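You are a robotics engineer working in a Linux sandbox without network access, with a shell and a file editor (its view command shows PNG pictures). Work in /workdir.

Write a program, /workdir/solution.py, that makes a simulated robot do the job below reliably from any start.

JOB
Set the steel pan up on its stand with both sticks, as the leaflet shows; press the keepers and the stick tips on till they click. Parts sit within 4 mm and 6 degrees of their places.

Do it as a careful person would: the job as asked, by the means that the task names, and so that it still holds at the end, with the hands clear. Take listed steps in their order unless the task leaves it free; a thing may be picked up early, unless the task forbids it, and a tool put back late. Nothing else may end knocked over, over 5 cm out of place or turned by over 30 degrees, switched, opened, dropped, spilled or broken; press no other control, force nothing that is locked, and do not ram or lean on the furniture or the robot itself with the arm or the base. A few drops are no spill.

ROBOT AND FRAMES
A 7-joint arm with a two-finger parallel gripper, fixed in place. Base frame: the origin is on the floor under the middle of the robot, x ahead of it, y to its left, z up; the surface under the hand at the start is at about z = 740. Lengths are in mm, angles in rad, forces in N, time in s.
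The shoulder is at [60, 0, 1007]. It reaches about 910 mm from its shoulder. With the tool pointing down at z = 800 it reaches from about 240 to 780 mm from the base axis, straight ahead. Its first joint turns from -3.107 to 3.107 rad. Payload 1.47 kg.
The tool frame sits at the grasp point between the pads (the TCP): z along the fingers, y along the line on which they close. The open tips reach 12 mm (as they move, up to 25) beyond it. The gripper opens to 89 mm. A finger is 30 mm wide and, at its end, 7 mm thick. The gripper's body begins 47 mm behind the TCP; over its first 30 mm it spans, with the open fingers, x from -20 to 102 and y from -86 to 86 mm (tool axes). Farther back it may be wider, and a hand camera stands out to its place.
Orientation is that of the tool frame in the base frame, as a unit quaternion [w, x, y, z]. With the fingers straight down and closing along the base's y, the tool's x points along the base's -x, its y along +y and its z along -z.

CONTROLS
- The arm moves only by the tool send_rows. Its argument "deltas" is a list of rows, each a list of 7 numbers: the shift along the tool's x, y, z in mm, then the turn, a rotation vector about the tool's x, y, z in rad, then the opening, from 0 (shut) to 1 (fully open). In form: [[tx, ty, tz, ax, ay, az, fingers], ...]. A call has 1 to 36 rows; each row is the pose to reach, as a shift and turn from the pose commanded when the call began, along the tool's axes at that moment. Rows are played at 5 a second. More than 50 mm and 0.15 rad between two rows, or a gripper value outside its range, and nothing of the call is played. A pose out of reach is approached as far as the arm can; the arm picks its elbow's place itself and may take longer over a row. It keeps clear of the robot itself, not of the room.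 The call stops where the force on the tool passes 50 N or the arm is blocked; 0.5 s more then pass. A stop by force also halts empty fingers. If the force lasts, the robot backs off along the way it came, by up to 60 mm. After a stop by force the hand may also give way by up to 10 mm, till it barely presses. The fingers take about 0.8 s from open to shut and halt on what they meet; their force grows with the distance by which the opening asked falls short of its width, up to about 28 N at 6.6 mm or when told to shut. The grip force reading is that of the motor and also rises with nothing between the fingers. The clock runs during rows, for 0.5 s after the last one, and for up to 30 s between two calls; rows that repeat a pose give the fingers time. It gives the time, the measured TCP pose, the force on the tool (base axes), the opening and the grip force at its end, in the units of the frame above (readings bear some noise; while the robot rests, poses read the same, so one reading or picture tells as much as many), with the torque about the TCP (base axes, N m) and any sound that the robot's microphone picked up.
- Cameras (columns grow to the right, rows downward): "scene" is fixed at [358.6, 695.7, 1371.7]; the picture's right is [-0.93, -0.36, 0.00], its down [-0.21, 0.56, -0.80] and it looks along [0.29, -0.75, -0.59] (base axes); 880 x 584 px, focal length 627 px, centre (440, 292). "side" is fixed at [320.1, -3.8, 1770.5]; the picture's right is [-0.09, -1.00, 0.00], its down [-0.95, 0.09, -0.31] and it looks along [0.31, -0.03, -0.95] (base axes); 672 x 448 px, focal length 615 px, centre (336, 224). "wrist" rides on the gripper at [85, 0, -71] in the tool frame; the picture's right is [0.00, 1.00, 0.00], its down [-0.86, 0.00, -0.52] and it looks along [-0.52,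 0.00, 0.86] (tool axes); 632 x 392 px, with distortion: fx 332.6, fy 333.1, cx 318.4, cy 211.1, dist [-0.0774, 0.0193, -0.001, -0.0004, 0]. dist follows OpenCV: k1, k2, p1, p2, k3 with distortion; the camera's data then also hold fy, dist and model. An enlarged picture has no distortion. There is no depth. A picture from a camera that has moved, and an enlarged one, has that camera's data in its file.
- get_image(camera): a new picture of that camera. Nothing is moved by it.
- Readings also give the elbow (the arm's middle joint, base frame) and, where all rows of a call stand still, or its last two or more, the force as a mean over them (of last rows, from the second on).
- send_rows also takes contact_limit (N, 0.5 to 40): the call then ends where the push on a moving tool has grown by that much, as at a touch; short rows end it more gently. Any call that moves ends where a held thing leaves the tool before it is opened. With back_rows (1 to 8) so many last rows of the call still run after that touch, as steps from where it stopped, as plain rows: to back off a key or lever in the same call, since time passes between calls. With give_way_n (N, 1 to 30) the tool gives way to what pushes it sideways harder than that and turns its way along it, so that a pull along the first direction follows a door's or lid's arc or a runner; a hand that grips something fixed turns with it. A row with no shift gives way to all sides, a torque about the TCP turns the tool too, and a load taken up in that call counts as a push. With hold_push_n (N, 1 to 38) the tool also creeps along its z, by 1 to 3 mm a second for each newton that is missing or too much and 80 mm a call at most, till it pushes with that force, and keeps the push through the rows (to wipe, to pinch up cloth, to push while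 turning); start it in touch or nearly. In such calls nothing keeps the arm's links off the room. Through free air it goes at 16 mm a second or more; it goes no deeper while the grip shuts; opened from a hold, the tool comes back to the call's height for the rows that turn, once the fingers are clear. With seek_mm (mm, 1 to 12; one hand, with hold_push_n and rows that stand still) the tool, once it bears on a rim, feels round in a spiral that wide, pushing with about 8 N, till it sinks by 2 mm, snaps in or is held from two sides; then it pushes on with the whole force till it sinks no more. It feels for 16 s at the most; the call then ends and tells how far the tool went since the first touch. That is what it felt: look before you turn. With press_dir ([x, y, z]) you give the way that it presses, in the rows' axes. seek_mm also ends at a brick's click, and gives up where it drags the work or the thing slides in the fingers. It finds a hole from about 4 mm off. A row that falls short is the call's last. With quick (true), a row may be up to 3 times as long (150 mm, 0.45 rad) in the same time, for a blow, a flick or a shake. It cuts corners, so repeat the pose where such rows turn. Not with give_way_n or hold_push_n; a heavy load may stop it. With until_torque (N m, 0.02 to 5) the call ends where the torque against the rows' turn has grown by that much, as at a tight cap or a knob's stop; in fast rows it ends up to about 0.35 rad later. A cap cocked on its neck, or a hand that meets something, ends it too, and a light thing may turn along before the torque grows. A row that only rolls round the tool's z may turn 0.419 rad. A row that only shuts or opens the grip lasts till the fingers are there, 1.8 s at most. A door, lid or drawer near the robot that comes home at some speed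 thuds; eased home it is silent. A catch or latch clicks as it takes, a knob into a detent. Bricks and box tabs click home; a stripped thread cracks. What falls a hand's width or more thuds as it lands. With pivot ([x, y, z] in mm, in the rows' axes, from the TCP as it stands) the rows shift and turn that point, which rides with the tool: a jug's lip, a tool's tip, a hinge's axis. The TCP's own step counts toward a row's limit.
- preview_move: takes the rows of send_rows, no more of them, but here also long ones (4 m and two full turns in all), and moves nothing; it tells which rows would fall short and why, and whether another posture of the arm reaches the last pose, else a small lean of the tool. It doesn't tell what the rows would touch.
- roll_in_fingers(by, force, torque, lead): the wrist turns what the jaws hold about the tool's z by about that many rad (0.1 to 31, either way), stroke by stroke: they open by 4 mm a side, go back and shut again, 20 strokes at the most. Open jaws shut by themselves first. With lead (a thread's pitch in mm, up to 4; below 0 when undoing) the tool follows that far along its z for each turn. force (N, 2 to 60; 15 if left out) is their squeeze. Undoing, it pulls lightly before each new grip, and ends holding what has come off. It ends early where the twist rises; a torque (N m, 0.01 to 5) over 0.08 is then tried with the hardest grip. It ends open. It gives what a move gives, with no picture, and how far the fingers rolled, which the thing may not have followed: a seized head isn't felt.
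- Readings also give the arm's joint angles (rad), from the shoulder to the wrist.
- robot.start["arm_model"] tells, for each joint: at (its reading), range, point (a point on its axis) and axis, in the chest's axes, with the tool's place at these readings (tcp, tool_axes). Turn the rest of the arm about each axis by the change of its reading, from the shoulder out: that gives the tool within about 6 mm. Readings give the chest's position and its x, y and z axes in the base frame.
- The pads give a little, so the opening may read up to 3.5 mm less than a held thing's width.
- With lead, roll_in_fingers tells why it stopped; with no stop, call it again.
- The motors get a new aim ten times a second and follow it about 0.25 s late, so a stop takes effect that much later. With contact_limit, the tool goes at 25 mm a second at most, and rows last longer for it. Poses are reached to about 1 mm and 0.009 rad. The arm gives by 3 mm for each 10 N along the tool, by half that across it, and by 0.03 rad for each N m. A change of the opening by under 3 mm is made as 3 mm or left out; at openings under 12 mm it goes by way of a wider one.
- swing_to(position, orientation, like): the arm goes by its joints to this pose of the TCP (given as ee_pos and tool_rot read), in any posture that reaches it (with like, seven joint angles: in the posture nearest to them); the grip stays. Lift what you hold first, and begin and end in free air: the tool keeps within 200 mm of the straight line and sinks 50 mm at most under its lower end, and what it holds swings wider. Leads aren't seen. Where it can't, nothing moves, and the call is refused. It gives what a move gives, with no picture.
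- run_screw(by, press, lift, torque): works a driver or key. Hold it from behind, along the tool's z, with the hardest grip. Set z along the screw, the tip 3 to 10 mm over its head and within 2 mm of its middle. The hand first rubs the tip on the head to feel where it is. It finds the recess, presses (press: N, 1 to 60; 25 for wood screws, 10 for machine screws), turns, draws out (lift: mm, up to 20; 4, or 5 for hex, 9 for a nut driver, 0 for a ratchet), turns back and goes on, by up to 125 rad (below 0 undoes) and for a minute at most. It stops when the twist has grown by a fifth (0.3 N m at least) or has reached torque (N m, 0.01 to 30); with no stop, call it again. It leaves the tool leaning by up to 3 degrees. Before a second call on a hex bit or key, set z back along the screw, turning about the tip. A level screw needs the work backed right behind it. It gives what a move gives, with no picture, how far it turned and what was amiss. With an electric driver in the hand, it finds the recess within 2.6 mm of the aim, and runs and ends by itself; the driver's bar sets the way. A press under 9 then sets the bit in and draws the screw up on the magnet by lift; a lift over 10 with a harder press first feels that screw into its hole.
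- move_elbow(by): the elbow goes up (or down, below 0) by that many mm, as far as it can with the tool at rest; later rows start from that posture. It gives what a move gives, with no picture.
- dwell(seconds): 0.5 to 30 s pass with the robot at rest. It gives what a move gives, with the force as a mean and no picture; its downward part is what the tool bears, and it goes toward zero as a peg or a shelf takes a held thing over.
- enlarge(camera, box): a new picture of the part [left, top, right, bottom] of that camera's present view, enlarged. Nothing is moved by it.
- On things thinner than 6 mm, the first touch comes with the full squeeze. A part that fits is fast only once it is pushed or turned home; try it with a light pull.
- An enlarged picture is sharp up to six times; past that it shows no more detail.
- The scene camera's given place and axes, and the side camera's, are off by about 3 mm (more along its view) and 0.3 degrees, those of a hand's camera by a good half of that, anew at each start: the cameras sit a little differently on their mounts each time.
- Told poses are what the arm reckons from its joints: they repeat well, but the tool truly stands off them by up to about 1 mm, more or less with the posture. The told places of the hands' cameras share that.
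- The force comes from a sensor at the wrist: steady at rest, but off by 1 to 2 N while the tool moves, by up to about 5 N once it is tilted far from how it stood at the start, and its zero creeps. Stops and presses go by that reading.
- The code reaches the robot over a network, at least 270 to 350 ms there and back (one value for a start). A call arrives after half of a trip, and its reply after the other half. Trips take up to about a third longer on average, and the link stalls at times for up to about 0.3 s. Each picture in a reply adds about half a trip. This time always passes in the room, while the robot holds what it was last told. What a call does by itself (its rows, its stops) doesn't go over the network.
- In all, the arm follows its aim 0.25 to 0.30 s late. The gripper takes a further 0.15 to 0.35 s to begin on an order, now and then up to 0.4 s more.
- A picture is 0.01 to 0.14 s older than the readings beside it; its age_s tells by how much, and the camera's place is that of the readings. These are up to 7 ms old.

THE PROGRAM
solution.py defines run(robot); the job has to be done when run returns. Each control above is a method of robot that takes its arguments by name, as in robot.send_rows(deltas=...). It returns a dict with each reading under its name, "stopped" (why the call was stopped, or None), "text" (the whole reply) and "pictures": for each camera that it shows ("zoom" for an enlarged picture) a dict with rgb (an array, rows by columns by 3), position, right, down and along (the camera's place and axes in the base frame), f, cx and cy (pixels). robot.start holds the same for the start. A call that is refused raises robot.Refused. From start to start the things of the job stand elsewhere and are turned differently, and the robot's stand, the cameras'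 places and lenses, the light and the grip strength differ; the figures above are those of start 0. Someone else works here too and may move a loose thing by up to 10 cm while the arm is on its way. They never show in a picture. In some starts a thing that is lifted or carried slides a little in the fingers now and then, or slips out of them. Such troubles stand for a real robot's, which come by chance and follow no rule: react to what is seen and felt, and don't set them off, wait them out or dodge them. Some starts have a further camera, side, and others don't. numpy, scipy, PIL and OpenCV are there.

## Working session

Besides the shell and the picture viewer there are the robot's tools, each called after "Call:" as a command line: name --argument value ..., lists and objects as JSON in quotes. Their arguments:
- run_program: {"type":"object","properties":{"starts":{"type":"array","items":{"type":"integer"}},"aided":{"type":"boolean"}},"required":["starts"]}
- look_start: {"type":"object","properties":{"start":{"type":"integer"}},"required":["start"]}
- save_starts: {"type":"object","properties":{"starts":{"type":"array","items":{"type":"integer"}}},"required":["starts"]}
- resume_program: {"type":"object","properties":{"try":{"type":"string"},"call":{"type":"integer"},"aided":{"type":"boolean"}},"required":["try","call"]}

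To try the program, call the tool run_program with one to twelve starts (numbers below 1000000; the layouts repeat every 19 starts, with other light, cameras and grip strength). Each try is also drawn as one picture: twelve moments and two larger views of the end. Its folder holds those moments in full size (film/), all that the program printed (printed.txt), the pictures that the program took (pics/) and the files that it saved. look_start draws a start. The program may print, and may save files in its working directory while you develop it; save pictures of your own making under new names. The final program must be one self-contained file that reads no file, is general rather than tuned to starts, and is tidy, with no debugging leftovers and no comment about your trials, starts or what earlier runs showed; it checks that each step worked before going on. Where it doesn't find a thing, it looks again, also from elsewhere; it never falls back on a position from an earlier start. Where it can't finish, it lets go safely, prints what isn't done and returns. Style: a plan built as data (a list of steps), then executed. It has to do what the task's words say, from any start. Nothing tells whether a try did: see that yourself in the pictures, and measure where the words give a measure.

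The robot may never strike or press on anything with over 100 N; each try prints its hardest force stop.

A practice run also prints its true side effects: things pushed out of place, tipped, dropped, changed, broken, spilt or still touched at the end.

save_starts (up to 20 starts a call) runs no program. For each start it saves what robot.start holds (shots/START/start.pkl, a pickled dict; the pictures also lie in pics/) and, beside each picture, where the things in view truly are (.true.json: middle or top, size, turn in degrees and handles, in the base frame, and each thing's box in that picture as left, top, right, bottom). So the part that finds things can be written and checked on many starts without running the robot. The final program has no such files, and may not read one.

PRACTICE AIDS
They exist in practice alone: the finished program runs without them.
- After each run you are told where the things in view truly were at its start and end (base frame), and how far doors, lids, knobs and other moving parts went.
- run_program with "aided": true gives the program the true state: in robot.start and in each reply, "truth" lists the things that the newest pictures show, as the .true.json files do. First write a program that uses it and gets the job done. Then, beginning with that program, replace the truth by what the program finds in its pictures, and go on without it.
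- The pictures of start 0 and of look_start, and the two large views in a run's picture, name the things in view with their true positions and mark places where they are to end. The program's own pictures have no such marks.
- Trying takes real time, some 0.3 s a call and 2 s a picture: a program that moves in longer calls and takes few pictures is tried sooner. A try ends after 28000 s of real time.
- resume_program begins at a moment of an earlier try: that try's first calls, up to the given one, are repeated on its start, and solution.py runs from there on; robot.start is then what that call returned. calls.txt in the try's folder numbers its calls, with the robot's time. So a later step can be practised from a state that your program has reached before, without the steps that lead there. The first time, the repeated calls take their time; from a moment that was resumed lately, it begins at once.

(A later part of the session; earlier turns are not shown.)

```bash
cd /workdir && cat src/40_arm.py src/50_scene.py
```

```text
# ---------------------------------------------------------------- the arm

class Trouble(Exception):
    """A step did not go as planned."""


FULL_OPENING = 89.0
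SHOULDER = np.array([60.0, 0.0, 1007.0])
POSTURE = [0, 0, 0, 1.7, 0, 1.4, 0]


def between(A, B, share):
    step = untwist(inv(A) @ B)
    return A @ twist(step * share)


def divide(poses, step, angle=0.13):
    """Poses along the straight lines through these, at most a step apart; the first one is left out."""
    out = []
    for A, B in zip(poses, poses[1:]):
        move = untwist(inv(A) @ B)
        count = int(np.ceil(max(np.linalg.norm(move[:3]) / step, np.linalg.norm(move[3:]) / angle, 1)))
        out += [A @ twist(move * k / count) for k in range(1, count + 1)]
    return out


class Arm:
    """The robot's controls in terms of poses in the base frame, and its newest readings."""

    def __init__(self, robot):
        self.robot = robot
        self.clicked = False
        self.note(robot.start)
        self.aim = self.pose         # the pose last commanded
        self.opening = self.width    # the opening last commanded

    def note(self, reply):
        w, x, y, z = reply["tool_rot"]
        self.pose = shift(*reply["ee_pos"]) @ turn(*Rotation.from_quat([x, y, z, w]).as_rotvec())
        self.width = reply["gripper_width"]
        self.force = np.array(reply["contact_force"], float)
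        self.clicked |= any(line.startswith("heard") and ("snap" in line or "click" in line)
                            for line in reply["text"].splitlines())

    def play(self, poses, **options):
        """Go through the poses, a row each; returns why the arm stopped early, if it did."""
        for first in range(0, len(poses), 36):
            batch = poses[first:first + 36]
            rows = [[*untwist(inv(self.aim) @ T).tolist(), self.opening / FULL_OPENING] for T in batch]
            reply = self.robot.send_rows(deltas=rows, **options)
            self.note(reply)
            if reply["stopped"] or "out of reach" in reply["text"]:
                self.aim = self.pose
                return reply["stopped"] or "the pose is out of reach"
            pressing = self.force[2] > 2
            self.aim = batch[-1] if pressing else between(batch[-1], self.pose, 0.3)
        return None

    def move(self, *poses, step=40.0, **options):
        return self.play(divide([self.aim, *poses], step), **options)

    def grip(self, opening):
        self.opening = opening
        self.play([self.aim] * 2)

    def swing(self, T):
        x, y, z, w = Rotation.from_matrix(T[:3, :3]).as_quat()
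        self.note(self.robot.swing_to(position=T[:3, 3].tolist(), orientation=[w, x, y, z], like=POSTURE))
        self.aim = self.pose


# ---------------------------------------------------------------- knowing where things are

CELL = 2.5
GRID = np.stack(np.meshgrid(np.arange(250, 950, CELL), np.arange(-620, 620, CELL), indexing="ij"), -1)
RACK_SEATS = {POST_KIND: (-90, -30), STICK_KIND: (35, 90)}
COUNTS = {PAN_KIND: 1, BRACE_KIND: 1, KEEPER_KIND: 2, TIP_KIND: 2}
LYING_FLAT = (3, 3, 0.5, 0.002, 0.002, 0.04)
STANDING_LOOSE = (1.2, 1.2, 0.5, 0.012, 0.012, 0.03)


def colour_share(views, points, colours):
    """The share of the points in sight that show one of the colours."""
    found = np.concatenate([view.labels_at(points) for view in views])
    return np.isin(found, codes(colours)).sum() / ((found != COLOURS.index("unseen")).sum() + 2)


def top_view(views, labels, z, colours):
    """How surely each cell of the grid, taken at height z, shows one of the colours."""
    points = np.c_[GRID.reshape(-1, 2), np.full(GRID.size // 2, z)]
    votes, total = 0.0, 1e-3
    for view, image in zip(views, labels):
        found = view.labels_at(points, image)
        rays = points - view.pose[:3, 3]
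        weight = (rays[:, 2] ** 2 / np.sum(rays ** 2, 1)) ** 4 * (found != COLOURS.index("unseen"))
        votes = votes + weight * np.array([np.isin(found, codes(c)) for c in colours])
        total = total + weight
    return (votes / total).reshape(-1, *GRID.shape[:2]).astype(np.float32)


def likely_poses(kind, rest, views, labels, table):
    """Poses on the table, best first, at which the outline of a kind of thing in this resting pose fits its colour."""
    body = kind.shape.solids[0]
    like, bare = top_view(views, labels, table + 0.8 * apply(rest, body.points)[:, 2].max(), [kind.colours, ["table"]])
    radius = np.linalg.norm(apply(rest, kind.shape.points)[:, :2], axis=1).max()
    round_one = kind is PAN_KIND or (len(kind.turns) > 2 and rest[2, 2] > 0.9)
    yaws = np.zeros(1) if round_one else np.arange(0, np.pi, 6 / radius)
    half, scores = int(radius / CELL) + 7, []
    for yaw in yaws:
        inside = np.zeros((2 * half + 1,) * 2, np.uint8)
        for quad in apply(turn(z=yaw) @ rest, kind.shape.points)[kind.shape.quads][..., 1::-1]:
            cv2.fillConvexPoly(inside, np.rint((quad / CELL + half) * 16).astype(np.int32), 1, shift=4)
        ring = cv2.dilate(inside, np.ones((11, 11), np.uint8)) - cv2.dilate(inside, np.ones((5, 5), np.uint8))
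        scores.append(cv2.filter2D(like - bare, -1, inside / inside.sum())
                      + cv2.filter2D(bare, -1, ring / ring.sum()) - 1)
    score, best = np.max(scores, 0), np.argmax(scores, 0)
    for _ in range(4):
        cell = np.unravel_index(score.argmax(), score.shape)
        if score[cell] < 0.15:
            return
        yield shift(*GRID[cell], table) @ turn(z=yaws[best[cell]]) @ rest
        score[np.linalg.norm(GRID - GRID[cell], axis=2) < max(15, 0.3 * radius)] = -1


class Scene:
    """The wrist camera, and the things that it has found."""

    def __init__(self, arm):
        self.arm = arm
        self.error = np.eye(4)
        self.things = []
        self.plinth = None
        self.clutter = np.zeros((0, 3))
        self.table = 740.0

    def look(self):
        view = View(self.arm.robot.get_image(camera="wrist")["pictures"]["wrist"])
        view.tool, view.opening = self.arm.pose, self.arm.width
        view.mount = self.error @ inv(view.tool) @ view.pose
        view.pose = view.tool @ view.mount
        view.covers = [(Shape(*fingers(view.opening).solids, knuckles(view.opening)[0]), inv(view.mount))]
        return view

    def calibrate(self, views):
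        """Find how the camera truly sits on the hand, from the fingers in its pictures."""
        def error(x):
            return views[0].mount @ twist(x) @ inv(views[0].mount)

        for view in views:
            view.covers = []
        x, support, _ = align([(view, fingers(view.opening), ()) for view in views],
                              lambda x: [inv(error(x) @ view.mount) for view in views], [1, 1, 2, .002, .002, .002], 4)
        if support > 0.5:
            self.error = error(x) @ self.error

    def fit(self, thing, views, spread, reach, frame=None):
        """Fit a thing to the views; returns its new pose and how well they bear it out, from 0 to 1.

        spread is how far it may have shifted and turned, in the given frame or else in its own."""
        frame = thing.pose if frame is None else frame
        local = inv(frame) @ thing.pose
        items = [(view, thing.kind.shape, [(other.kind.shape, inv(view.pose) @ other.pose)
                                           for other in self.things if other is not thing]) for view in views]
        x, support, amount = align(items, lambda x: [inv(view.pose) @ frame @ twist(x) @ local for view in views],
                                   spread, reach)
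        pose = frame @ twist(x) @ local
        if len(thing.kind.turns) > 2:
            pose = pose @ turn(z=-heading(inv(thing.pose) @ pose))
        return pose, support * min(1.0, amount / 6)

    def shows(self, thing, views):
        """The share of a thing's visible surface that has its colour in the views."""
        found = []
        for view in views:
            points = apply(thing.pose, thing.kind.shape.skin[1])
            points = points[::1 + len(points) // 300]
            for other in self.things:
                if other is not thing:
                    points = points[~other.kind.shape.hides(inv(view.pose) @ other.pose, apply(inv(view.pose), points))]
            found.append(view.labels_at(points))
        found = np.concatenate(found)
        return np.isin(found, codes(thing.kind.colours)).sum() / ((found != COLOURS.index("unseen")).sum() + 2)

    def locate(self, thing, views, spread, reach, frame=None):
        """Bring a thing's pose up to date if the views show it near there, and tell whether they do."""
        before = thing.pose
        thing.pose, support = self.fit(thing, views, spread, reach, frame)
        if support < 0.55 or self.shows(thing, views) < 0.45:
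            thing.pose = before
            return False
        if thing is self.plinth:
            thing.pose = shift(*thing.pose[:2, 3], self.table) @ turn(z=heading(thing.pose))
            for part in self.mounted():
                part.pose = thing.pose @ inv(before) @ part.pose
        return True

    def mounted(self, kind=None):
        return [t for t in self.things if t.seat is not None and kind in (None, t.kind)]

    def loose(self, kind):
        return [t for t in self.things if t.seat is None and t.kind is kind]

    def unexplained(self, views, skip=()):
        """The views' colour labels, with all known things blanked."""
        images = [view.labels.copy() for view in views]
        for view, image in zip(views, images):
            for thing in self.things:
                if thing not in skip:
                    image[view.mask(thing.kind.shape, inv(view.pose) @ thing.pose, 2)] = COLOURS.index("unseen")
        return images

    def search(self, kind, views, count, rest=np.eye(4)):
        """Add things of a kind that rest on the table, till there are so many."""
        if sum(t.kind is kind for t in self.things) >= count:
            return
        for pose in likely_poses(kind, rest, views, self.unexplained(views), self.table):
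            thing = Thing(kind, pose)
            if kind.mark:
                points, colours = kind.mark
                turns = [turn(z=a * DEG) for a in range(0, 180, 2)] if kind is PAN_KIND else HALVES
                thing.pose = max((pose @ T for T in turns), key=lambda T: colour_share(views, apply(T, points), colours))
            big = kind in (PLINTH_KIND, PAN_KIND)
            spread = (4, 4, 3 if big else 0.7, 0.002, 0.002, 0.04 if np.ptp(kind.shape.points) > 100 else 0.2)
            if self.locate(thing, views, spread, 9):
                self.things.append(thing)
                if sum(t.kind is kind for t in self.things) >= count:
                    return

    def search_rack(self, rack, views):
        """Add the posts and sticks that stand in the rack, whichever way round it is."""
        options = []
        for half in HALVES:
            found = [Thing(kind, rack.pose @ half @ shift(x, 0, 12)) for kind, seats in RACK_SEATS.items() for x in seats]
            options.append([t for t in found if self.locate(t, views, STANDING_LOOSE, 4)])
        self.things += max(options, key=len)

    def map_clutter(self, views):
        """Take whatever is neither table nor a known thing for a steep heap to keep away from."""
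        images = [view.labels.copy() for view in views]
        for image, blanked in zip(images, self.unexplained(views)):
            image[image != blanked] = COLOURS.index("table")
        bare, other = top_view(views, images, self.table, [["table"], COLOURS[1:-1]])
        height = 1.5 * CELL * cv2.distanceTransform((bare < 0.05).astype(np.uint8), cv2.DIST_L2, 5)
        keep = (height > 10) & (height < 260) & cv2.dilate((other > 0.95).astype(np.uint8), np.ones((41, 41))).astype(bool)
        keep[np.arange(len(keep)) % 4 > 0] = keep[:, np.arange(keep.shape[1]) % 4 > 0] = False
        self.clutter = np.c_[GRID[keep], self.table + height[keep]]

    def survey(self, views):
        """Find all things anew but for the mounted ones, which stay with the plinth."""
        self.things = [t for t in self.things if t is self.plinth or t.seat is not None]
        if not (self.plinth and self.locate(self.plinth, views, LYING_FLAT, 8)):
            parts, self.things = self.mounted(), []
            self.search(PLINTH_KIND, views, 1)
            self.plinth = self.things[0] if self.things else self.plinth
            if not self.plinth:
                return
            if abs(self.plinth.pose[2, 3] - self.table) > 4:
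                self.table = self.plinth.pose[2, 3]
            for part in parts:
                part.pose = self.plinth.pose @ part.seat
            self.things = [self.plinth, *parts]
        self.search(RACK_KIND, views, 1)
        for rack in self.loose(RACK_KIND):
            self.search_rack(rack, views)
        for kind, count in COUNTS.items():
            self.search(kind, views, count)
        self.map_clutter(views)

    def obstacles(self, *skip):
        points = [apply(t.pose, t.kind.shape.skin[0]) for t in self.things if t not in skip]
        return np.concatenate([self.clutter, *points])
```

```bash
cd /workdir && cat src/60_paths.py; cat src/70_job.py
```

```text
# ---------------------------------------------------------------- keeping clear and within reach

def wrist_of(T):
    """Where the forearm ends for this pose of the tool."""
    axis = T[:3, 2]
    point = T[:3, 3] - 247 * axis
    out = point - SHOULDER - (point - SHOULDER) @ axis * axis
    return point - 76 * out / np.linalg.norm(out)


def overreach(T):
    return max(0.0, np.linalg.norm(wrist_of(T) - SHOULDER) - 643)


def bearing(T):
    return np.arctan2(*(wrist_of(T) - SHOULDER)[1::-1])


def roll_of(T):
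    """How far the hand is rolled from having its camera on the far side."""
    return wrap(np.arctan2(T[0, 1], -T[1, 1]) - bearing(T))


def pulled_in(T, by):
    return shift(-by * np.cos(bearing(T)), -by * np.sin(bearing(T))) @ T


def unwound(A, B):
    """Poses from A to B along which the hand rolls the way that its last joint can."""
    head, goal = roll_of(A) + bearing(A), roll_of(B) + bearing(B)
    first, last = turn(z=-head) @ shift(*-A[:3, 3]) @ A, turn(z=-goal) @ shift(*-B[:3, 3]) @ B
    return [shift(*(A[:3, 3] + (B[:3, 3] - A[:3, 3]) * s)) @ turn(z=head + (goal - head) * s) @ between(first, last, s)
            for s in np.linspace(0, 1, 2 + int(abs(goal - head)))[1:]]


class Room:
    """Tells how clear of the things around it the hand is, with a load (shape, pose in the tool) if it has one."""

    def __init__(self, points, table, opening, load=None):
        self.points, self.table = points, table
        boxes = [(s.at, s) for s in (*fingers(opening).solids, *knuckles(opening), *HAND_BODY)]
        boxes += [(load[1] @ s.at, s) for s in load[0].solids] if load else []
        self.frames = np.array([inv(T @ shift(*(s.low + s.high) / 2)) for T, s in boxes])
        self.halves = np.array([(s.high - s.low) / 2 for _, s in boxes])
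        self.bulk = np.concatenate([s.points for s in (*knuckles(opening), *HAND_BODY)])
        corners = np.concatenate([apply(T @ inv(s.at), s.points) for T, s in boxes])
        self.low, self.high = corners.min(0) - 30, corners.max(0) + 30

    def gap(self, T):
        """The least distance to anything, up to 30 mm; below 0 where they would meet."""
        local = apply(inv(T), self.points)
        local = local[((local > self.low) & (local < self.high)).all(1)]
        beyond = np.abs(self.frames[:, :3, :3] @ local.T + self.frames[:, :3, 3:]) - self.halves[..., None]
        gaps = np.linalg.norm(np.maximum(beyond, 0), axis=1) + np.minimum(beyond.max(1), 0)
        wrist = wrist_of(T)
        forearm = SHOULDER + 120 * UP - wrist
        high = self.points[self.points[:, 2] > wrist[2] - 130] - wrist
        along = np.clip(high @ forearm / (forearm @ forearm), 0, 1)
        return min(gaps.min(initial=30), np.linalg.norm(high - along[:, None] * forearm, axis=1).min(initial=82) - 52,
                   apply(T, self.bulk)[:, 2].min() - self.table)

    def strain(self, T):
        """How bad a pose is to work in: from 100 on it can't be used."""
        gap, roll = self.gap(T), abs(roll_of(T))
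        return (0.2 * max(0, 14 - gap) ** 2 + 100 * (gap < 0.5) + 25 * overreach(T)
                + 2 * roll + 400 * max(0, roll - 2.5))

    def route(self, A, B, toll=0.0):
        """The shortest way from A to B that keeps clear; toll is the cost of a mm of height."""
        ways, top = [], max(A[2, 3], B[2, 3])
        for height in [-np.inf, *(top + np.array([0, 20, 45, 70, 100, 135, 175, 220]))]:
            for pulls in ((0, 0), (70, 0), (0, 70), (140, 0), (0, 140), (140, 140)):
                over = [shift(z=max(0, height - T[2, 3])) @ pulled_in(T, by) for T, by in zip((A, B), pulls)]
                way = [A, over[0], *unwound(*over), B]
                length = np.linalg.norm(np.diff([T[:3, 3] for T in way], axis=0), axis=1).sum()
                ways.append((length + toll * max(0, height - top), way))
        ends = [(T[:3, 3], self.gap(T) - 1.5, overreach(T) + 1) for T in (A, B)]
        best, chosen = 2500.0, None
        for cost, way in sorted(ways, key=lambda w: w[0]):
            for T in divide(way, 18, 0.15):
                if cost >= best:
                    break
                wanted = min(25, *[gap + 0.15 * np.linalg.norm(T[:3, 3] - at) for at, gap, _ in ends])
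                gap = self.gap(T)
                cost += 0.3 * max(0, wanted - gap) ** 2 + 2500 * (gap < min(wanted, 3))
                cost += 100 * max(0, overreach(T) - max(over for _, _, over in ends))
            if cost < best:
                best, chosen = cost, way
        if chosen is None:
            raise Trouble("there is no clear way")
        return [T for before, T in zip(chosen, chosen[1:]) if not np.allclose(before, T)] or [B]


# ---------------------------------------------------------------- the job

@dataclass(eq=False)
class Step:
    """One part to be let down into, over or onto its place."""
    name: str
    kind: Kind
    seat: np.ndarray             # where it ends, on the plinth
    depth: float                 # how far it goes in
    hosts: tuple = ()            # the seats of the parts whose tops it goes on
    slack: float = 4.0           # how far short of its seat it may be let go
    clicks: bool = False


SIDES = ("right", "left")
PLAN = [
    *[Step(f"{side} fork post", POST_KIND, T, 32) for side, T in zip(SIDES, SOCKETS)],
    Step("brace", BRACE_KIND, shift(z=52), 134, tuple(SOCKETS)),
    Step("pan", PAN_KIND, shift(z=20 + SLOT_FLOOR + 3.5 - PIN_HEIGHT), 26, tuple(SOCKETS), slack=12),
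    *[Step(f"{side} keeper", KEEPER_KIND, T @ shift(z=POST_HEIGHT - 11.5), 11.5, (T,), slack=5, clicks=True)
      for side, T in zip(SIDES, SOCKETS)],
    *[Step(f"{side} stick", STICK_KIND, T, 30) for side, T in zip(SIDES, HOLDERS)],
    *[Step(f"{side} stick tip", TIP_KIND, T @ shift(z=STICK_HEIGHT - 16), 16, (T,), slack=11, clicks=True)
      for side, T in zip(SIDES, HOLDERS)],
]
ATTEMPTS = 5
HOVER, LIFT, SLACK = 10.0, 38.0, 18.0
SURVEY = [shift(570, y, 1080) @ hand(0, 28 * DEG) for y in (-280, 0, 280)]
SECOND_SURVEY = [shift(x, y, 1050) @ hand(np.arctan2(y, x), tilt * DEG)
                 for x, y, tilt in ((380, 330, 20), (640, 200, 35), (400, 0, 20), (640, -200, 35), (380, -330, 20))]
NUDGES = [(0, 0), (0, 0), (1.5, 0), (-1.5, 0), (0, 1.5), (0, -1.5)]


class Worker:
    def __init__(self, robot):
        self.arm = Arm(robot)
        self.scene = Scene(self.arm)
        self.part = None         # the thing in the hand
        self.hold = None         # its pose in the tool frame
        self.origin = None       # where it was taken from

    def room(self, opening, *skip):
        load = (self.part.kind.shape, self.hold) if self.part else None
        return Room(self.scene.obstacles(self.part, *skip), self.scene.table, opening, load)

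    def go(self, *poses, **options):
        stopped = self.arm.move(*poses, **options)
        if self.part and not self.holding():
            raise Trouble(f"the {self.part.kind.name} has left the fingers")
        if stopped:
            raise Trouble(stopped)

    def holding(self):
        kind = self.part.kind
        return self.arm.width > (self.arm.opening + 0.6 if kind.soft else kind.width * 0.6)

    def travel(self, goal, opening=None):
        room = self.room(max(self.arm.width, opening or 0))
        self.arm.opening = self.arm.opening if opening is None else opening
        self.go(*room.route(self.arm.aim, goal, 1.0 if self.part else 0.0), step=25 if self.part else 40)

    def begin(self):
        arm, scene = self.arm, self.scene
        arm.swing(pulled_in(SURVEY[0 if arm.pose[1, 3] < 0 else -1], 80))
        views = [scene.look()]
        arm.grip(25)
        scene.calibrate([*views, scene.look()])

    def look_around(self, kind):
        """Survey the table, and again from other places while the plinth or a loose thing of this kind is missing."""
        scene, views = self.scene, []
        for poses in (SURVEY, SECOND_SURVEY):
            for pose in poses if poses[0][1, 3] * self.arm.aim[1, 3] > 0 else poses[::-1]:
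                self.travel(pose, FULL_OPENING)
                views.append(scene.look())
            scene.survey(views)
            if scene.plinth and scene.loose(kind):
                return
        raise Trouble(f"no {kind.name if scene.plinth else 'plinth'} is in sight")

    def choose(self, step):
        """The part, the grip on it and its turn at the seat that leave the hand most room at both ends."""
        scene, kind = self.scene, step.kind
        home, options = scene.plinth.pose @ step.seat, []
        there = self.room(kind.width + 8, *(self.hosts(step) if kind is PAN_KIND else []))
        ends = [[sum(there.strain(shift(z=up) @ home @ T @ grip) for up in (0, step.depth + HOVER)) for T in kind.turns]
                for grip in kind.grips]
        for part in scene.loose(kind):
            here = self.room(kind.width + SLACK, part)
            for number, (grip, costs) in enumerate(zip(kind.grips, ends)):
                for T in kind.turns:
                    tool = part.pose @ T @ grip
                    cost = here.strain(tool) + here.strain(shift(z=LIFT) @ tool) + min(costs) + 4 * number
                    cost += np.linalg.norm(part.pose[:3, 3] - home[:3, 3]) / 20
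                    options.append((cost, part, T, grip, kind.turns[int(np.argmin(costs))]))
        cost, part, T, grip, end_turn = min(options, key=lambda option: option[0])
        part.pose = part.pose @ T
        return part, grip, end_turn

    def hosts(self, step):
        return [t for seat in step.hosts for t in self.scene.mounted() if np.allclose(t.seat, seat)]

    def pick(self, part, grip):
        arm, scene, kind = self.arm, self.scene, part.kind
        standing = kind in RACK_SEATS
        near = 48 if standing or kind is PAN_KIND else 28
        above = part.pose @ grip @ shift(z=-near - 45)
        self.travel(pulled_in(above, 2 * overreach(above)), kind.width + SLACK)
        for back, reach in ((near, 8), (0, 4)):
            if not scene.locate(part, [scene.look()], STANDING_LOOSE if standing else LYING_FLAT, reach):
                raise Trouble(f"the {kind.name} is not where it was")
            if back:
                self.go(part.pose @ grip @ shift(z=-back), step=15)
        self.go(part.pose @ grip @ shift(z=2 - near), part.pose @ grip, step=3, contact_limit=4)
        arm.grip(kind.width - 3.5 if kind.soft else 0)
        self.part, self.hold, self.origin = part, inv(grip), part.pose
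        if not self.holding() or arm.width > kind.width + 2:
            self.part = None
            raise Trouble(f"the fingers closed to {arm.width} mm on the {kind.name}")
        self.go(shift(z=LIFT) @ arm.aim, step=6)

    def sight_part(self, view):
        """Find how the part sits in the fingers."""
        part = self.part
        part.pose = view.tool @ self.hold
        spread, pads = np.array([2, 0.6, 2, 0.012, 0.04, 0.012]), view.tool @ shift(z=15)
        if not any(self.scene.locate(part, [view], spread * k, 8 * k, pads) for k in (1, 3)):
            raise Trouble(f"the {part.kind.name} doesn't show in the hand")
        self.hold = inv(view.tool) @ part.pose

    def sight_place(self, step, view):
        """Find the part's poses at the mouth of its place and at home."""
        scene = self.scene
        if not scene.locate(scene.plinth, [view], (1.5, 1.5, 0.5, 0.002, 0.002, 0.008), 5):
            raise Trouble("the plinth is not where it was")
        drifts = []
        for host in self.hosts(step):
            scene.locate(host, [view], (0.4, 0.4, 0.5, 0.008, 0.008, 0.015), 4)
            top = [0, 0, host.kind.shape.points[:, 2].max()]
            drifts.append(apply(inv(scene.plinth.pose) @ host.pose, top) - apply(host.seat, top))
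        drift = np.mean(drifts, 0) if drifts else np.zeros(3)
        skew = (drifts[0][1] - drifts[-1][1]) / 224 if drifts else 0.0
        mouth = scene.plinth.pose @ shift(*drift[:2], step.depth) @ step.seat @ turn(z=skew)
        return mouth, scene.plinth.pose @ step.seat

    def line_up(self, step, end_turn):
        """Bring the part over its place, looking at both; returns the tool's poses at the mouth and at home."""
        for _ in range(4):
            view = self.scene.look()
            self.sight_part(view)
            mouth, home = [T @ end_turn @ inv(self.hold) for T in self.sight_place(step, view)]
            goal, points = shift(z=HOVER) @ mouth, apply(self.hold, self.part.kind.shape.points)
            if (np.abs(apply(goal, points) - apply(self.arm.aim, points)).max(0) < [1, 1, 3]).all():
                break
            self.go(shift(z=max(0, goal[2, 3] - self.arm.aim[2, 3])) @ self.arm.aim, goal, step=3)
        return mouth, home

    def lower(self, mouth, home, limit):
        """Let the part down till it bears on something; returns how far short of home that is."""
        inside = between(mouth, home, 6 / (mouth[2, 3] - home[2, 3]))
        rows = divide([self.arm.aim, shift(z=HOVER - 2) @ mouth, inside], 1.7)
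        rows += divide([inside, shift(z=4) @ home], 40) + divide([shift(z=4) @ home, shift(z=-4 - limit) @ home], 1.5)
        self.arm.play(rows, contact_limit=limit)
        if not self.holding():
            raise Trouble(f"the {self.part.kind.name} has left the fingers")
        return self.arm.pose[2, 3] - home[2, 3]

    def insert(self, step, end_turn):
        self.travel(shift(z=step.depth + HOVER + 8) @ self.scene.plinth.pose @ step.seat @ end_turn @ inv(self.hold))
        self.arm.clicked = False
        for number, nudge in enumerate(NUDGES):
            mouth, home = [shift(*nudge) @ T for T in self.line_up(step, end_turn)]
            if self.lower(mouth, home, 14 if number and not step.kind.soft else 8) < step.slack:
                return
            self.go(shift(z=HOVER) @ mouth, step=4)
        raise Trouble(f"the {step.name} doesn't go in")

    def let_go(self):
        """Open the fingers a little and draw them back."""
        self.part = None
        self.arm.grip(min(FULL_OPENING, self.arm.width + 8))
        self.go(self.arm.aim @ shift(z=-60), step=8, contact_limit=8)

    def check(self, step, part):
        """Make sure that the part sits in its place, looking again from farther off if need be."""
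        scene = self.scene
        for back in (0, 50, 50):
            if back:
                self.go(pulled_in(shift(z=back) @ self.arm.aim, 25))
            view = scene.look()
            scene.locate(scene.plinth, [view], (1.5, 1.5, 0.5, 0.002, 0.002, 0.008), 5)
            part.pose = scene.plinth.pose @ step.seat @ min(
                part.kind.turns, key=lambda T: abs(heading(inv(part.pose) @ scene.plinth.pose @ step.seat @ T)))
            home = part.pose
            if scene.locate(part, [view], (1, 1, 3, 0.012, 0.012, 0.02), 8):
                miss = untwist(inv(home) @ part.pose)
                if np.linalg.norm(miss[:2]) < 4 and abs(miss[2]) < (step.slack if step.clicks else 4):
                    return
        raise Trouble(f"the {step.name} doesn't sit in its place")

    def press(self, step, part):
        """Push the part home with the shut fingertips, harder each time till it clicks."""
        arm, room = self.arm, self.room(0, part)
        top = apply(part.pose, [0, 0, part.kind.shape.points[:, 2].max() + tip_depth(0)])
        touch = min((shift(*top) @ hand(a * DEG) for a in range(0, 360, 15)), key=room.strain)
        self.travel(shift(z=15) @ touch, 0)
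        for force in (20, 40, 40):
            # the arm gives outward under the push, so the push slants inward
            arm.move(shift(z=3) @ touch, pulled_in(shift(z=-force - 8) @ touch, 0.12 * (force + 8)),
                     step=2, contact_limit=force)
            self.go(shift(z=6) @ touch, step=4)
            if arm.clicked:
                break
        self.go(shift(z=60) @ touch, step=10)
        if not arm.clicked:
            raise Trouble(f"the {step.name} doesn't click")

    def perform(self, step):
        scene = self.scene
        if not scene.loose(step.kind):
            self.look_around(step.kind)
        part, grip, end_turn = self.choose(step)
        self.pick(part, grip)
        self.insert(step, end_turn)
        part.pose = self.arm.pose @ self.hold
        self.let_go()
        self.check(step, part)
        if step.clicks and not self.arm.clicked:
            self.press(step, part)
            self.check(step, part)
        part.seat = step.seat

    def put_back(self):
        """Set the held part down where it was taken from."""
        home = self.origin @ inv(self.hold)
        self.travel(shift(z=LIFT) @ home)
        self.arm.move(shift(z=-10) @ home, step=2, contact_limit=6)
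        self.part.pose = self.origin

    def recover(self):
        """Get the hand free after a trouble, and forget where the loose things were."""
        if self.part and self.holding():
            self.put_back()
        self.let_go()
        self.scene.stale = True

    def achieve(self, step):
        for _ in range(ATTEMPTS):
            try:
                if getattr(self.scene, "stale", False):
                    self.scene.stale = False
                    self.look_around(step.kind)
                self.perform(step)
                return True
            except Trouble as trouble:
                print(f"{step.name}: {trouble}")
                if "in sight" in str(trouble):
                    return False
                self.recover()
        return False


def run(robot):
    worker = Worker(robot)
    worker.begin()
    for number, step in enumerate(PLAN):
        if not worker.achieve(step):
            print("Not done:", ", ".join(step.name for step in PLAN[number:]))
            return
    worker.travel(pulled_in(SURVEY[1], 100), FULL_OPENING)
    print("Done.")
```

```bash
cd /workdir && cat dev.py mkresume.sh zoom.py tiptest.py summ.sh; ls runs; ls runs/019_start9 runs/019_start9/*/; cat /tmp/t1.py
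```

```text
# ======== development hooks (not part of the final program)
import pickle, time, os
np.set_printoptions(precision=2, suppress=True, linewidth=220)
_L = open('log.txt', 'w')
def log(*a): print(*a, file=_L, flush=True)
_S = dict(n=0, calls=0, pic=None, w=None)
def _wrap(cls, name, fn):
    old = getattr(cls, name); setattr(cls, name, lambda *a, **k: fn(old, *a, **k))
def _note(old, s, r):
    old(s, r); o = r['stopped']
    known = ('time_s', 'ee_pos', 'tool_rot', 'contact_force', 'wrist_torque', 'gripper_width', 'grip_force', 'joint angles', 'elbow', 'chest', 'mean force', 'stopped in', 'joints allow')
    extra = [l for l in r['text'].split('\n') if l and not l.startswith(known)]
    log('  mv %.0fs' % r['time_s'], r['ee_pos'], 'F', r['contact_force'], 'M', r['wrist_torque'], 'w', r['gripper_width'], r['grip_force'], (o or '').replace("the force on the tool changed by as much as was asked; the commanded pose now lies on the row's line, as far along as the tool got", 'touch')[:200], extra or '')
    _S['t'] = r['time_s']
_wrap(Arm, 'note', _note)
def _look(old, s):
    v = old(s); _S['n'] += 1; v.n = _S['n']; return v
_wrap(Scene, 'look', _look)
def _overlay(view, things):
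    im = np.clip(view.rgb[..., ::-1] * 1.3, 0, 255).astype(np.uint8)
    im = getattr(view, 'im', cv2.resize(im, None, fx=2, fy=2, interpolation=cv2.INTER_CUBIC)); view.im = im
    for shape, T, others in things:
        t = Trace(view, shape, T, 1, others)
        for p, a, w, pk, pl in zip(t.at, t.across, t.weight, t.peaks, t.places):
            d = np.array([-a[1], a[0]]) * w * 2.5; ok = (pk * (abs(pl) < 1.5)).max() > 0.3
            P = lambda q: tuple(int(v) for v in np.rint(((q + .5) * 2 - .5) * 16))
            cv2.line(im, P(p - d), P(p + d), (0, 255, 0) if ok else (255, 0, 255), 1, cv2.LINE_AA, 4)
    cv2.putText(im, str(view.n), (8, 30), 0, 1, (255, 255, 255), 2)
    cv2.imwrite('o%03d.jpg' % view.n, im, [1, 80])
def _fit(old, s, thing, views, *a, **k):
    p, sup = old(s, thing, views, *a, **k); d = untwist(inv(thing.pose) @ p); _S['fit'] = (d, sup); _S['col'] = -1
    for v in views: _overlay(v, [(thing.kind.shape, inv(v.pose) @ p, [(o.kind.shape, inv(v.pose) @ o.pose) for o in s.things if o is not thing])])
    return p, sup
_wrap(Scene, 'fit', _fit)
def _shows(old, *a, **k): _S['col'] = r = old(*a, **k); return r
_wrap(Scene, 'shows', _shows)
def _locate(old, s, thing, views, *a, **k):
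    r = old(s, thing, views, *a, **k); d, sup = _S['fit']
    if len(views) < 3: log('  see', [v.n for v in views], thing.kind.name, 'OK' if r else 'NO', d[:3].round(1), (d[3:] / DEG).round(1), 'sup %.2f col %.2f' % (sup, _S['col']), 'at', thing.pose[:3, 3].round(1))
    return r
_wrap(Scene, 'locate', _locate)
def _say(name):
    def f(old, s, *a, **k):
        log(name.upper(), *[getattr(x, 'name', '') for x in a], 'cpu %.0f' % time.process_time())
        try: return old(s, *a, **k)
        except Trouble as t: log('  TROUBLE in', name, t); raise
    return f
for _n in ('perform', 'pick', 'insert', 'recover', 'press', 'check', 'look_around', 'put_back'):
    if hasattr(Worker, _n): _wrap(Worker, _n, _say(_n))
def _choose(old, s, step):
    r = old(s, step); T = r[0].pose @ r[1]
    log('  chose at', T[:3, 3].round(), 'roll %.0f tilt %.0f over %.1f' % (roll_of(T) / DEG, np.arccos(-T[2, 2].clip(-1, 1)) / DEG, overreach(T))); return r
_wrap(Worker, 'choose', _choose)
def _route(old, s, A, B, *a):
    r = old(s, A, B, *a); log('  route', [T[:3, 3].round().astype(int).tolist() for T in r], 'gap %.0f' % min(s.gap(T) for T in divide([A, *r], 18))); return r
_wrap(Room, 'route', _route)

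_KINDS = {k.name: k for k in (PLINTH_KIND, RACK_KIND, POST_KIND, BRACE_KIND, PAN_KIND, KEEPER_KIND, STICK_KIND, TIP_KIND)}
class _P(pickle.Pickler):
    def persistent_id(s, o):
        if isinstance(o, Kind): return o.name
        if o is Thing: return 'Thing'
        if o is _S['w'].arm.robot: return 'robot'
def _dump(w, tag):
    _S['w'] = w; n = _S['calls']
    with open('state%03d.pkl' % n, 'wb') as f: _P(f).dump(dict(w.__dict__, arm=None, scene=None, _scene=dict(w.scene.__dict__, arm=None), _opening=w.arm.opening))
    log('STATE', n, tag)
def _load(robot, data):
    import io
    class U(pickle.Unpickler):
        def persistent_load(s, k): return robot if k == 'robot' else _KINDS.get(k) or globals()[k]
        def find_class(s, m, n): return globals()[n] if n in ('Thing', 'Grip') else super().find_class(m, n)
    d = U(io.BytesIO(data)).load(); w = Worker(robot)
    w.scene.__dict__.update(d.pop('_scene'), arm=w.arm); w.arm.opening = d.pop('_opening'); w.__dict__.update(d, arm=w.arm, scene=w.scene)
    return w
class _Count:
    def __init__(s, r): s.r = r
    def __getattr__(s, n):
        a = getattr(s.r, n)
        if n in ('start', 'Refused') or not callable(a): return a
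        def f(*x, **k): _S['calls'] += 1; return a(*x, **k)
        return f
_wrap(Arm, '__init__', lambda old, s, r: old(s, _Count(r)))
def _dumper(name):
    def f(old, s, *a, **k):
        try: _dump(s, name)
        except Exception as e: log('no dump', e)
        return old(s, *a, **k)
    return f
for _n in ('perform', 'insert', 'recover'):
    if hasattr(Worker, _n): _wrap(Worker, _n, _dumper(_n))

def _play(old, s, poses, **k):
    r = old(s, poses, **k)
    if not r: log('  err', untwist(inv(shift(*poses[-1][:3, 3])) @ s.pose @ inv(shift(*-poses[-1][:3, 3]) @ poses[-1]))[:3].round(1), (untwist(inv(poses[-1]) @ s.pose)[3:] / DEG).round(2))
    return r
_wrap(Arm, 'play', _play)
def _lower(old, s, *a):
    r = old(s, *a); log('  SHORT %.1f' % r); return r
_wrap(Worker, 'lower', _lower)
#!/bin/bash
# mkresume.sh runs/xxx N test.py : dev build with state N embedded as _DATA, test.py defines run()
cd /workdir
python3 - "$1" "$2" <<'PY' > /tmp/state.py
import sys,base64
d=open('%s/state%03d.pkl'%(sys.argv[1],int(sys.argv[2])),'rb').read()
print("import base64,zlib\n_DATA=zlib.decompress(base64.b64decode(%r))"%base64.b64encode(__import__('zlib').compress(d)).decode())
PY
cat /tmp/state.py $3 > /tmp/extra.py; bash build.sh /tmp/extra.py
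_Z = []
def zoom(w, cam, P, r):
    pic = w.arm.robot.get_image(camera=cam)["pictures"][cam]; v = View(pic); c = np.clip(v.project(P)[0], r, v.size - r)
    z = w.arm.robot.enlarge(camera=cam, box=[int(c[0]-r), int(c[1]-r), int(c[0]+r), int(c[1]+r)])["pictures"]["zoom"]
    _Z.append(cv2.resize(np.asarray(z["rgb"])[..., ::-1], (260, 260), interpolation=cv2.INTER_AREA))
    n = 6; rows = _Z + [np.zeros_like(_Z[0])] * (-len(_Z) % n)
    cv2.imwrite('zoom.png', np.vstack([np.hstack(rows[i:i + n]) for i in range(0, len(rows), n)]))
_Z = []
def zoom(w, cam, P, r):
    pic = w.arm.robot.get_image(camera=cam)["pictures"][cam]; v = View(pic); c = np.clip(v.project(P)[0], r, v.size - r)
    z = w.arm.robot.enlarge(camera=cam, box=[int(c[0]-r), int(c[1]-r), int(c[0]+r), int(c[1]+r)])["pictures"]["zoom"]
    _Z.append(cv2.resize(np.asarray(z["rgb"])[..., ::-1], (260, 260), interpolation=cv2.INTER_AREA))
    n = 6; rows = _Z + [np.zeros_like(_Z[0])] * (-len(_Z) % n)
    cv2.imwrite('zoom.png', np.vstack([np.hstack(rows[i:i + n]) for i in range(0, len(rows), n)]))
def trial(w, step, ask, tight, top=22):
    arm = w.arm; og = Arm.grip
    Arm.grip = lambda s, o: og(s, ask if o == 15.5 else o)
    part, grip, et = w.choose(step); w.pick(part, grip); Arm.grip = og; log('R ask', ask, 'then', tight, 'width', arm.width)
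    w.travel(shift(z=step.depth + HOVER + 8) @ w.scene.plinth.pose @ step.seat @ et @ inv(w.hold))
    w.sight_part = lambda v: setattr(w.part, 'pose', v.tool @ w.hold)
    mouth, home = w.line_up(step, et); P = apply(w.scene.plinth.pose @ step.seat, [0, 0, 20]); del w.sight_part
    out = []
    for z in range(20, -30, -3):
        arm.play(divide([arm.aim, shift(z=z) @ home], 1.5)); arm.aim = shift(z=z) @ home
        out.append('%.1f:%.1fN w%.1f%s' % ((arm.pose - home)[2, 3], arm.force[2], arm.width, ' SNAP' * arm.clicked))
        if tight is not None and arm.force[2] > 2:
            arm.grip(tight); arm.aim = shift(z=z) @ home; tight = None; out.append('tight %.1fN w%.1f' % (arm.force[2], arm.width))
        if arm.force[2] > top or arm.pose[2, 3] < home[2, 3] - 5: break
    log('R', ' | '.join(out))
    zoom(w, 'wrist', P, 60)
    arm.move(shift(z=-1) @ arm.pose)
    w.part = None; arm.grip(26.5); zoom(w, 'wrist', P, 60); part.seat = step.seat; part.pose = w.scene.plinth.pose @ step.seat
    arm.move(arm.aim @ shift(z=-50), step=8); zoom(w, 'wrist', P, 60); arm.clicked = False
    return part
#!/bin/bash
# summ.sh NNN : compact digest of the logs of one run_program call
for d in $(ls -d /workdir/runs/$1_start* | sort -t t -k3 -n); do
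  echo "== ${d##*/} short:$(grep SHORT $d/log.txt | awk '{printf " %.0f",$2}') snaps $(grep -c 'heard.*snap' $d/log.txt) maxF $(grep -o 'F \[[^]]*\]' $d/log.txt | tr -d 'F[],' | awk '{f=sqrt($1*$1+$2*$2+$3*$3); if(f>m)m=f} END{printf "%.0f",m}')"
  grep -E " NO |heard|stopped|reach|TROUBLE in (pick|insert|check|press|look|put|recover)" $d/log.txt | grep -v -E "sup 0.00|touch|snap" | sed -E 's/ M \[[^]]*\]//' | cut -c1-${2:-170} | head -${3:-8}
done
002_start0
003_start0
004_start0
005_start0
006_start0
007_start0
008_start0
009_start20
009_start21
009_start22
009_start23
009_start24
009_start25
009_start26
009_start27
009_start28
009_start29
009_start30
009_start31
010_start0
011_start0
012_start1
012_start2
013_start2
014_start2
015_start2
016_start10
016_start11
016_start12
016_start3
016_start4
016_start5
016_start6
016_start7
016_start8
016_start9
017_start9
018_start9
019_start9
runs/019_start9:
calls.txt
film
film.png
log.txt
o001.jpg
o002.jpg
o003.jpg
o004.jpg
o005.jpg
o006.jpg
o007.jpg
o008.jpg
pics
printed.txt
solution.py
zoom.png

runs/019_start9/film/:
00_319s.png
01_319s.png
02_339s.png
03_339s.png
04_358s.png
05_358s.png
06_379s.png
07_379s.png
08_399s.png
09_399s.png
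10_419s.png
11_419s.png

runs/019_start9/pics/:
176_wrist.json
176_wrist.png
178_wrist.json
178_wrist.png
180_wrist.json
180_wrist.png
186_wrist.json
186_wrist.png
188_wrist.json
188_wrist.png
206_wrist.json
206_wrist.png
207_zoom.json
207_zoom.png
210_wrist.json
210_wrist.png
211_zoom.json
211_zoom.png
213_wrist.json
213_wrist.png
214_zoom.json
214_zoom.png
216_wrist.json
216_wrist.png
219_wrist.json
219_wrist.png
224_wrist.json
224_wrist.png
226_wrist.json
226_wrist.png
240_wrist.json
240_wrist.png
241_zoom.json
241_zoom.png
244_wrist.json
244_wrist.png
245_zoom.json
245_zoom.png
247_wrist.json
247_wrist.png
248_zoom.json
248_zoom.png
_Z = []
def zoom(w, cam, P, r):
    pic = w.arm.robot.get_image(camera=cam)["pictures"][cam]; v = View(pic); c = np.clip(v.project(P)[0], r, v.size - r)
    z = w.arm.robot.enlarge(camera=cam, box=[int(c[0]-r), int(c[1]-r), int(c[0]+r), int(c[1]+r)])["pictures"]["zoom"]
    _Z.append(cv2.resize(np.asarray(z["rgb"])[..., ::-1], (260, 260), interpolation=cv2.INTER_AREA))
    n = 6; rows = _Z + [np.zeros_like(_Z[0])] * (-len(_Z) % n)
    cv2.imwrite('zoom.png', np.vstack([np.hstack(rows[i:i + n]) for i in range(0, len(rows), n)]))
def trial(w, step, ask, tight, top=22):
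    arm = w.arm; og = Arm.grip
    Arm.grip = lambda s, o: og(s, ask if o == 15.5 else o)
    part, grip, et = w.choose(step); w.pick(part, grip); Arm.grip = og; log('R ask', ask, 'then', tight, 'width', arm.width)
    w.travel(shift(z=step.depth + HOVER + 8) @ w.scene.plinth.pose @ step.seat @ et @ inv(w.hold))
    w.sight_part = lambda v: setattr(w.part, 'pose', v.tool @ w.hold)
    mouth, home = w.line_up(step, et); P = apply(w.scene.plinth.pose @ step.seat, [0, 0, 20]); del w.sight_part
    out = []
    for z in range(20, -30, -3):
        arm.play(divide([arm.aim, shift(z=z) @ home], 1.5)); arm.aim = shift(z=z) @ home
        out.append('%.1f:%.1fN w%.1f%s' % ((arm.pose - home)[2, 3], arm.force[2], arm.width, ' SNAP' * arm.clicked))
        if tight is not None and arm.force[2] > 2:
            arm.grip(tight); arm.aim = shift(z=z) @ home; tight = None; out.append('tight %.1fN w%.1f' % (arm.force[2], arm.width))
        if arm.force[2] > top or arm.pose[2, 3] < home[2, 3] - 5: break
    log('R', ' | '.join(out))
    zoom(w, 'wrist', P, 60)
    arm.move(shift(z=-1) @ arm.pose)
    w.part = None; arm.grip(26.5); zoom(w, 'wrist', P, 60); part.seat = step.seat; part.pose = w.scene.plinth.pose @ step.seat
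    arm.move(arm.aim @ shift(z=-50), step=8); zoom(w, 'wrist', P, 60); arm.clicked = False
    return part
def run(robot):
    w = _load(robot, _DATA)
    trial(w, PLAN[8], 16.5, 0); trial(w, PLAN[9], 15.5, None)
```

View /workdir/start0/pics/000_scene.png

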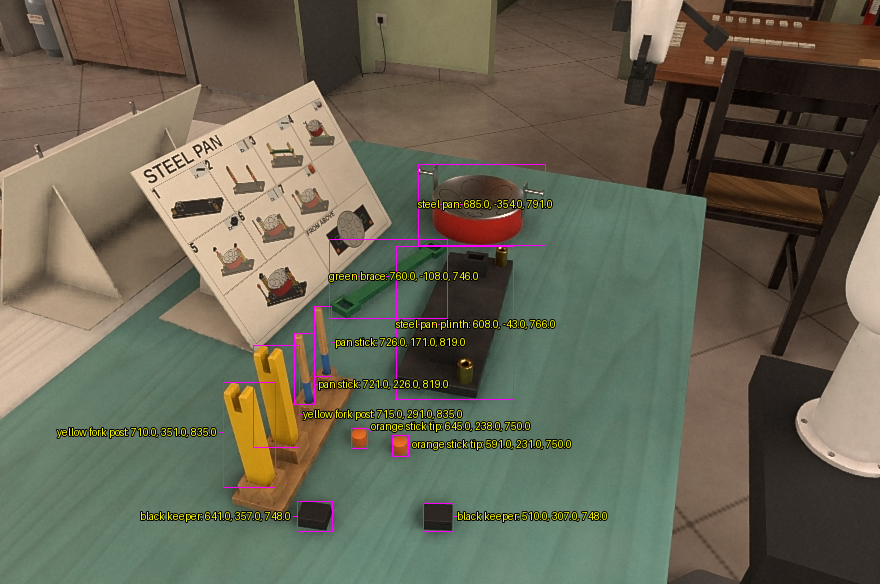

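View /workdir/runs/019_start9/zoom.png

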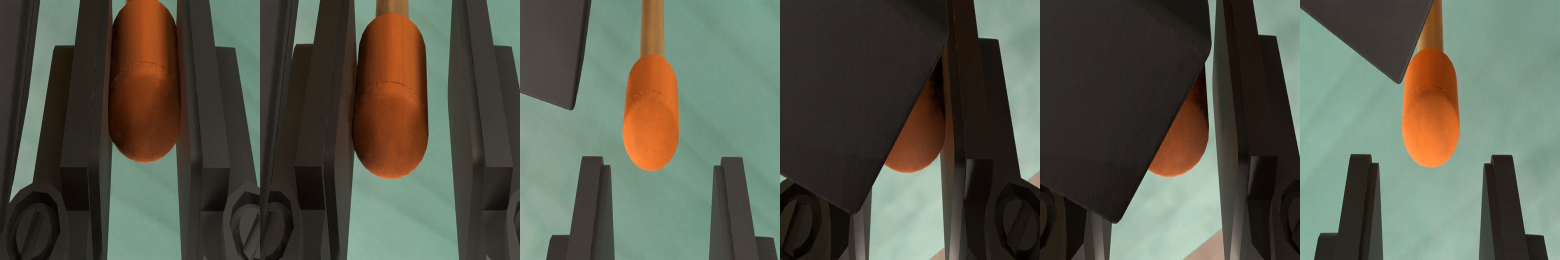

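```bash
cd /workdir && grep -E "^R|heard" runs/019_start9/log.txt | cut -c1-600; grep -E "^R" runs/018_start9/log.txt | cut -c1-600;  grep -E "^R" runs/017_start9/log.txt | cut -c1-600
```

```text
R ask 16.5 then 0 width 18.0
  mv 359s [595.3, -213.1, 905.3] F [0.4, 0.1, 18.0] M [0.08, 0.2, 0.01] w 18.8 26.1  ['heard: snap']
R 19.6:0.2N w18.8 | 16.8:0.2N w18.8 | 13.6:0.1N w18.8 | 12.2:2.9N w18.8 | tight 2.9N w18.8 | 11.0:6.1N w18.8 | 10.0:8.3N w18.8 | 5.3:6.0N w18.8 | 5.2:9.0N w18.8 | 5.0:12.5N w18.8 | 4.2:15.8N w18.8 | 3.9:18.2N w18.8 | -1.7:18.0N w18.8 SNAP | -1.7:18.9N w18.8 SNAP | -2.3:22.0N w18.8 SNAP | -4.6:22.4N w18.8 SNAP
R ask 15.5 then None width 17.2
  mv 411s [497.9, 68.9, 899.4] F [-1.1, -0.3, 12.3] M [-0.02, -0.06, 0.0] w 18.8 12.0  ['heard: snap']
R 20.1:0.2N w18.8 | 16.4:0.3N w18.8 | 13.5:0.5N w18.8 | 12.0:3.0N w18.8 | 10.6:5.3N w18.8 | 6.8:4.1N w18.8 | 6.2:7.6N w18.8 | 5.1:10.1N w18.8 | 2.5:10.8N w18.8 | 2.1:13.5N w18.8 | -2.7:11.8N w18.8 | -7.6:12.3N w18.8 SNAP
R ask 17.3 width 18.0 
R fit [-0.23 -0.19  1.32 -0.   -0.02 -0.  ]
R 18 [ 0.54  0.42 17.4 ] [ 0.3 -0.2  0.1] 18.8 False
R 15 [ 0.34  0.22 14.8 ] [0.3 0.3 0.2] 18.8 False
R 12 [ 0.64  0.02 12.8 ] [0.1 0.3 2.7] 18.8 False
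R 9 [ 0.54 -0.18 11.9 ] [0.2 0.3 4.9] 18.8 False
R 6 [ 0.74 -0.08  8.4 ] [0.3 0.3 4.8] 18.8 False
R 3 [ 0.94 -0.18  4.9 ] [0.2 0.2 4.6] 18.4 False
R 0 [ 1.14 -0.18  3.4 ] [0.4 0.1 6.7] 18.4 False
R -3 [ 1.14 -0.48  0.6 ] [ 0.3 -0.1  6.7] 18.4 False
R -6 [ 0.44 -0.38 -3.5 ] [0.3 0.1 4.9] 18.4 False
R -9 [ 0.64 -0.18 -6.2 ] [0.2 0.2 4.7] 18.4 False
R -12 [ 1.14  0.22 -9.6 ] [0.5 0.1 5.4] 18.0 False
R -15 [  0.64   0.02 -13.1 ] [0.3 0.1 4.4] 18.0 False
```

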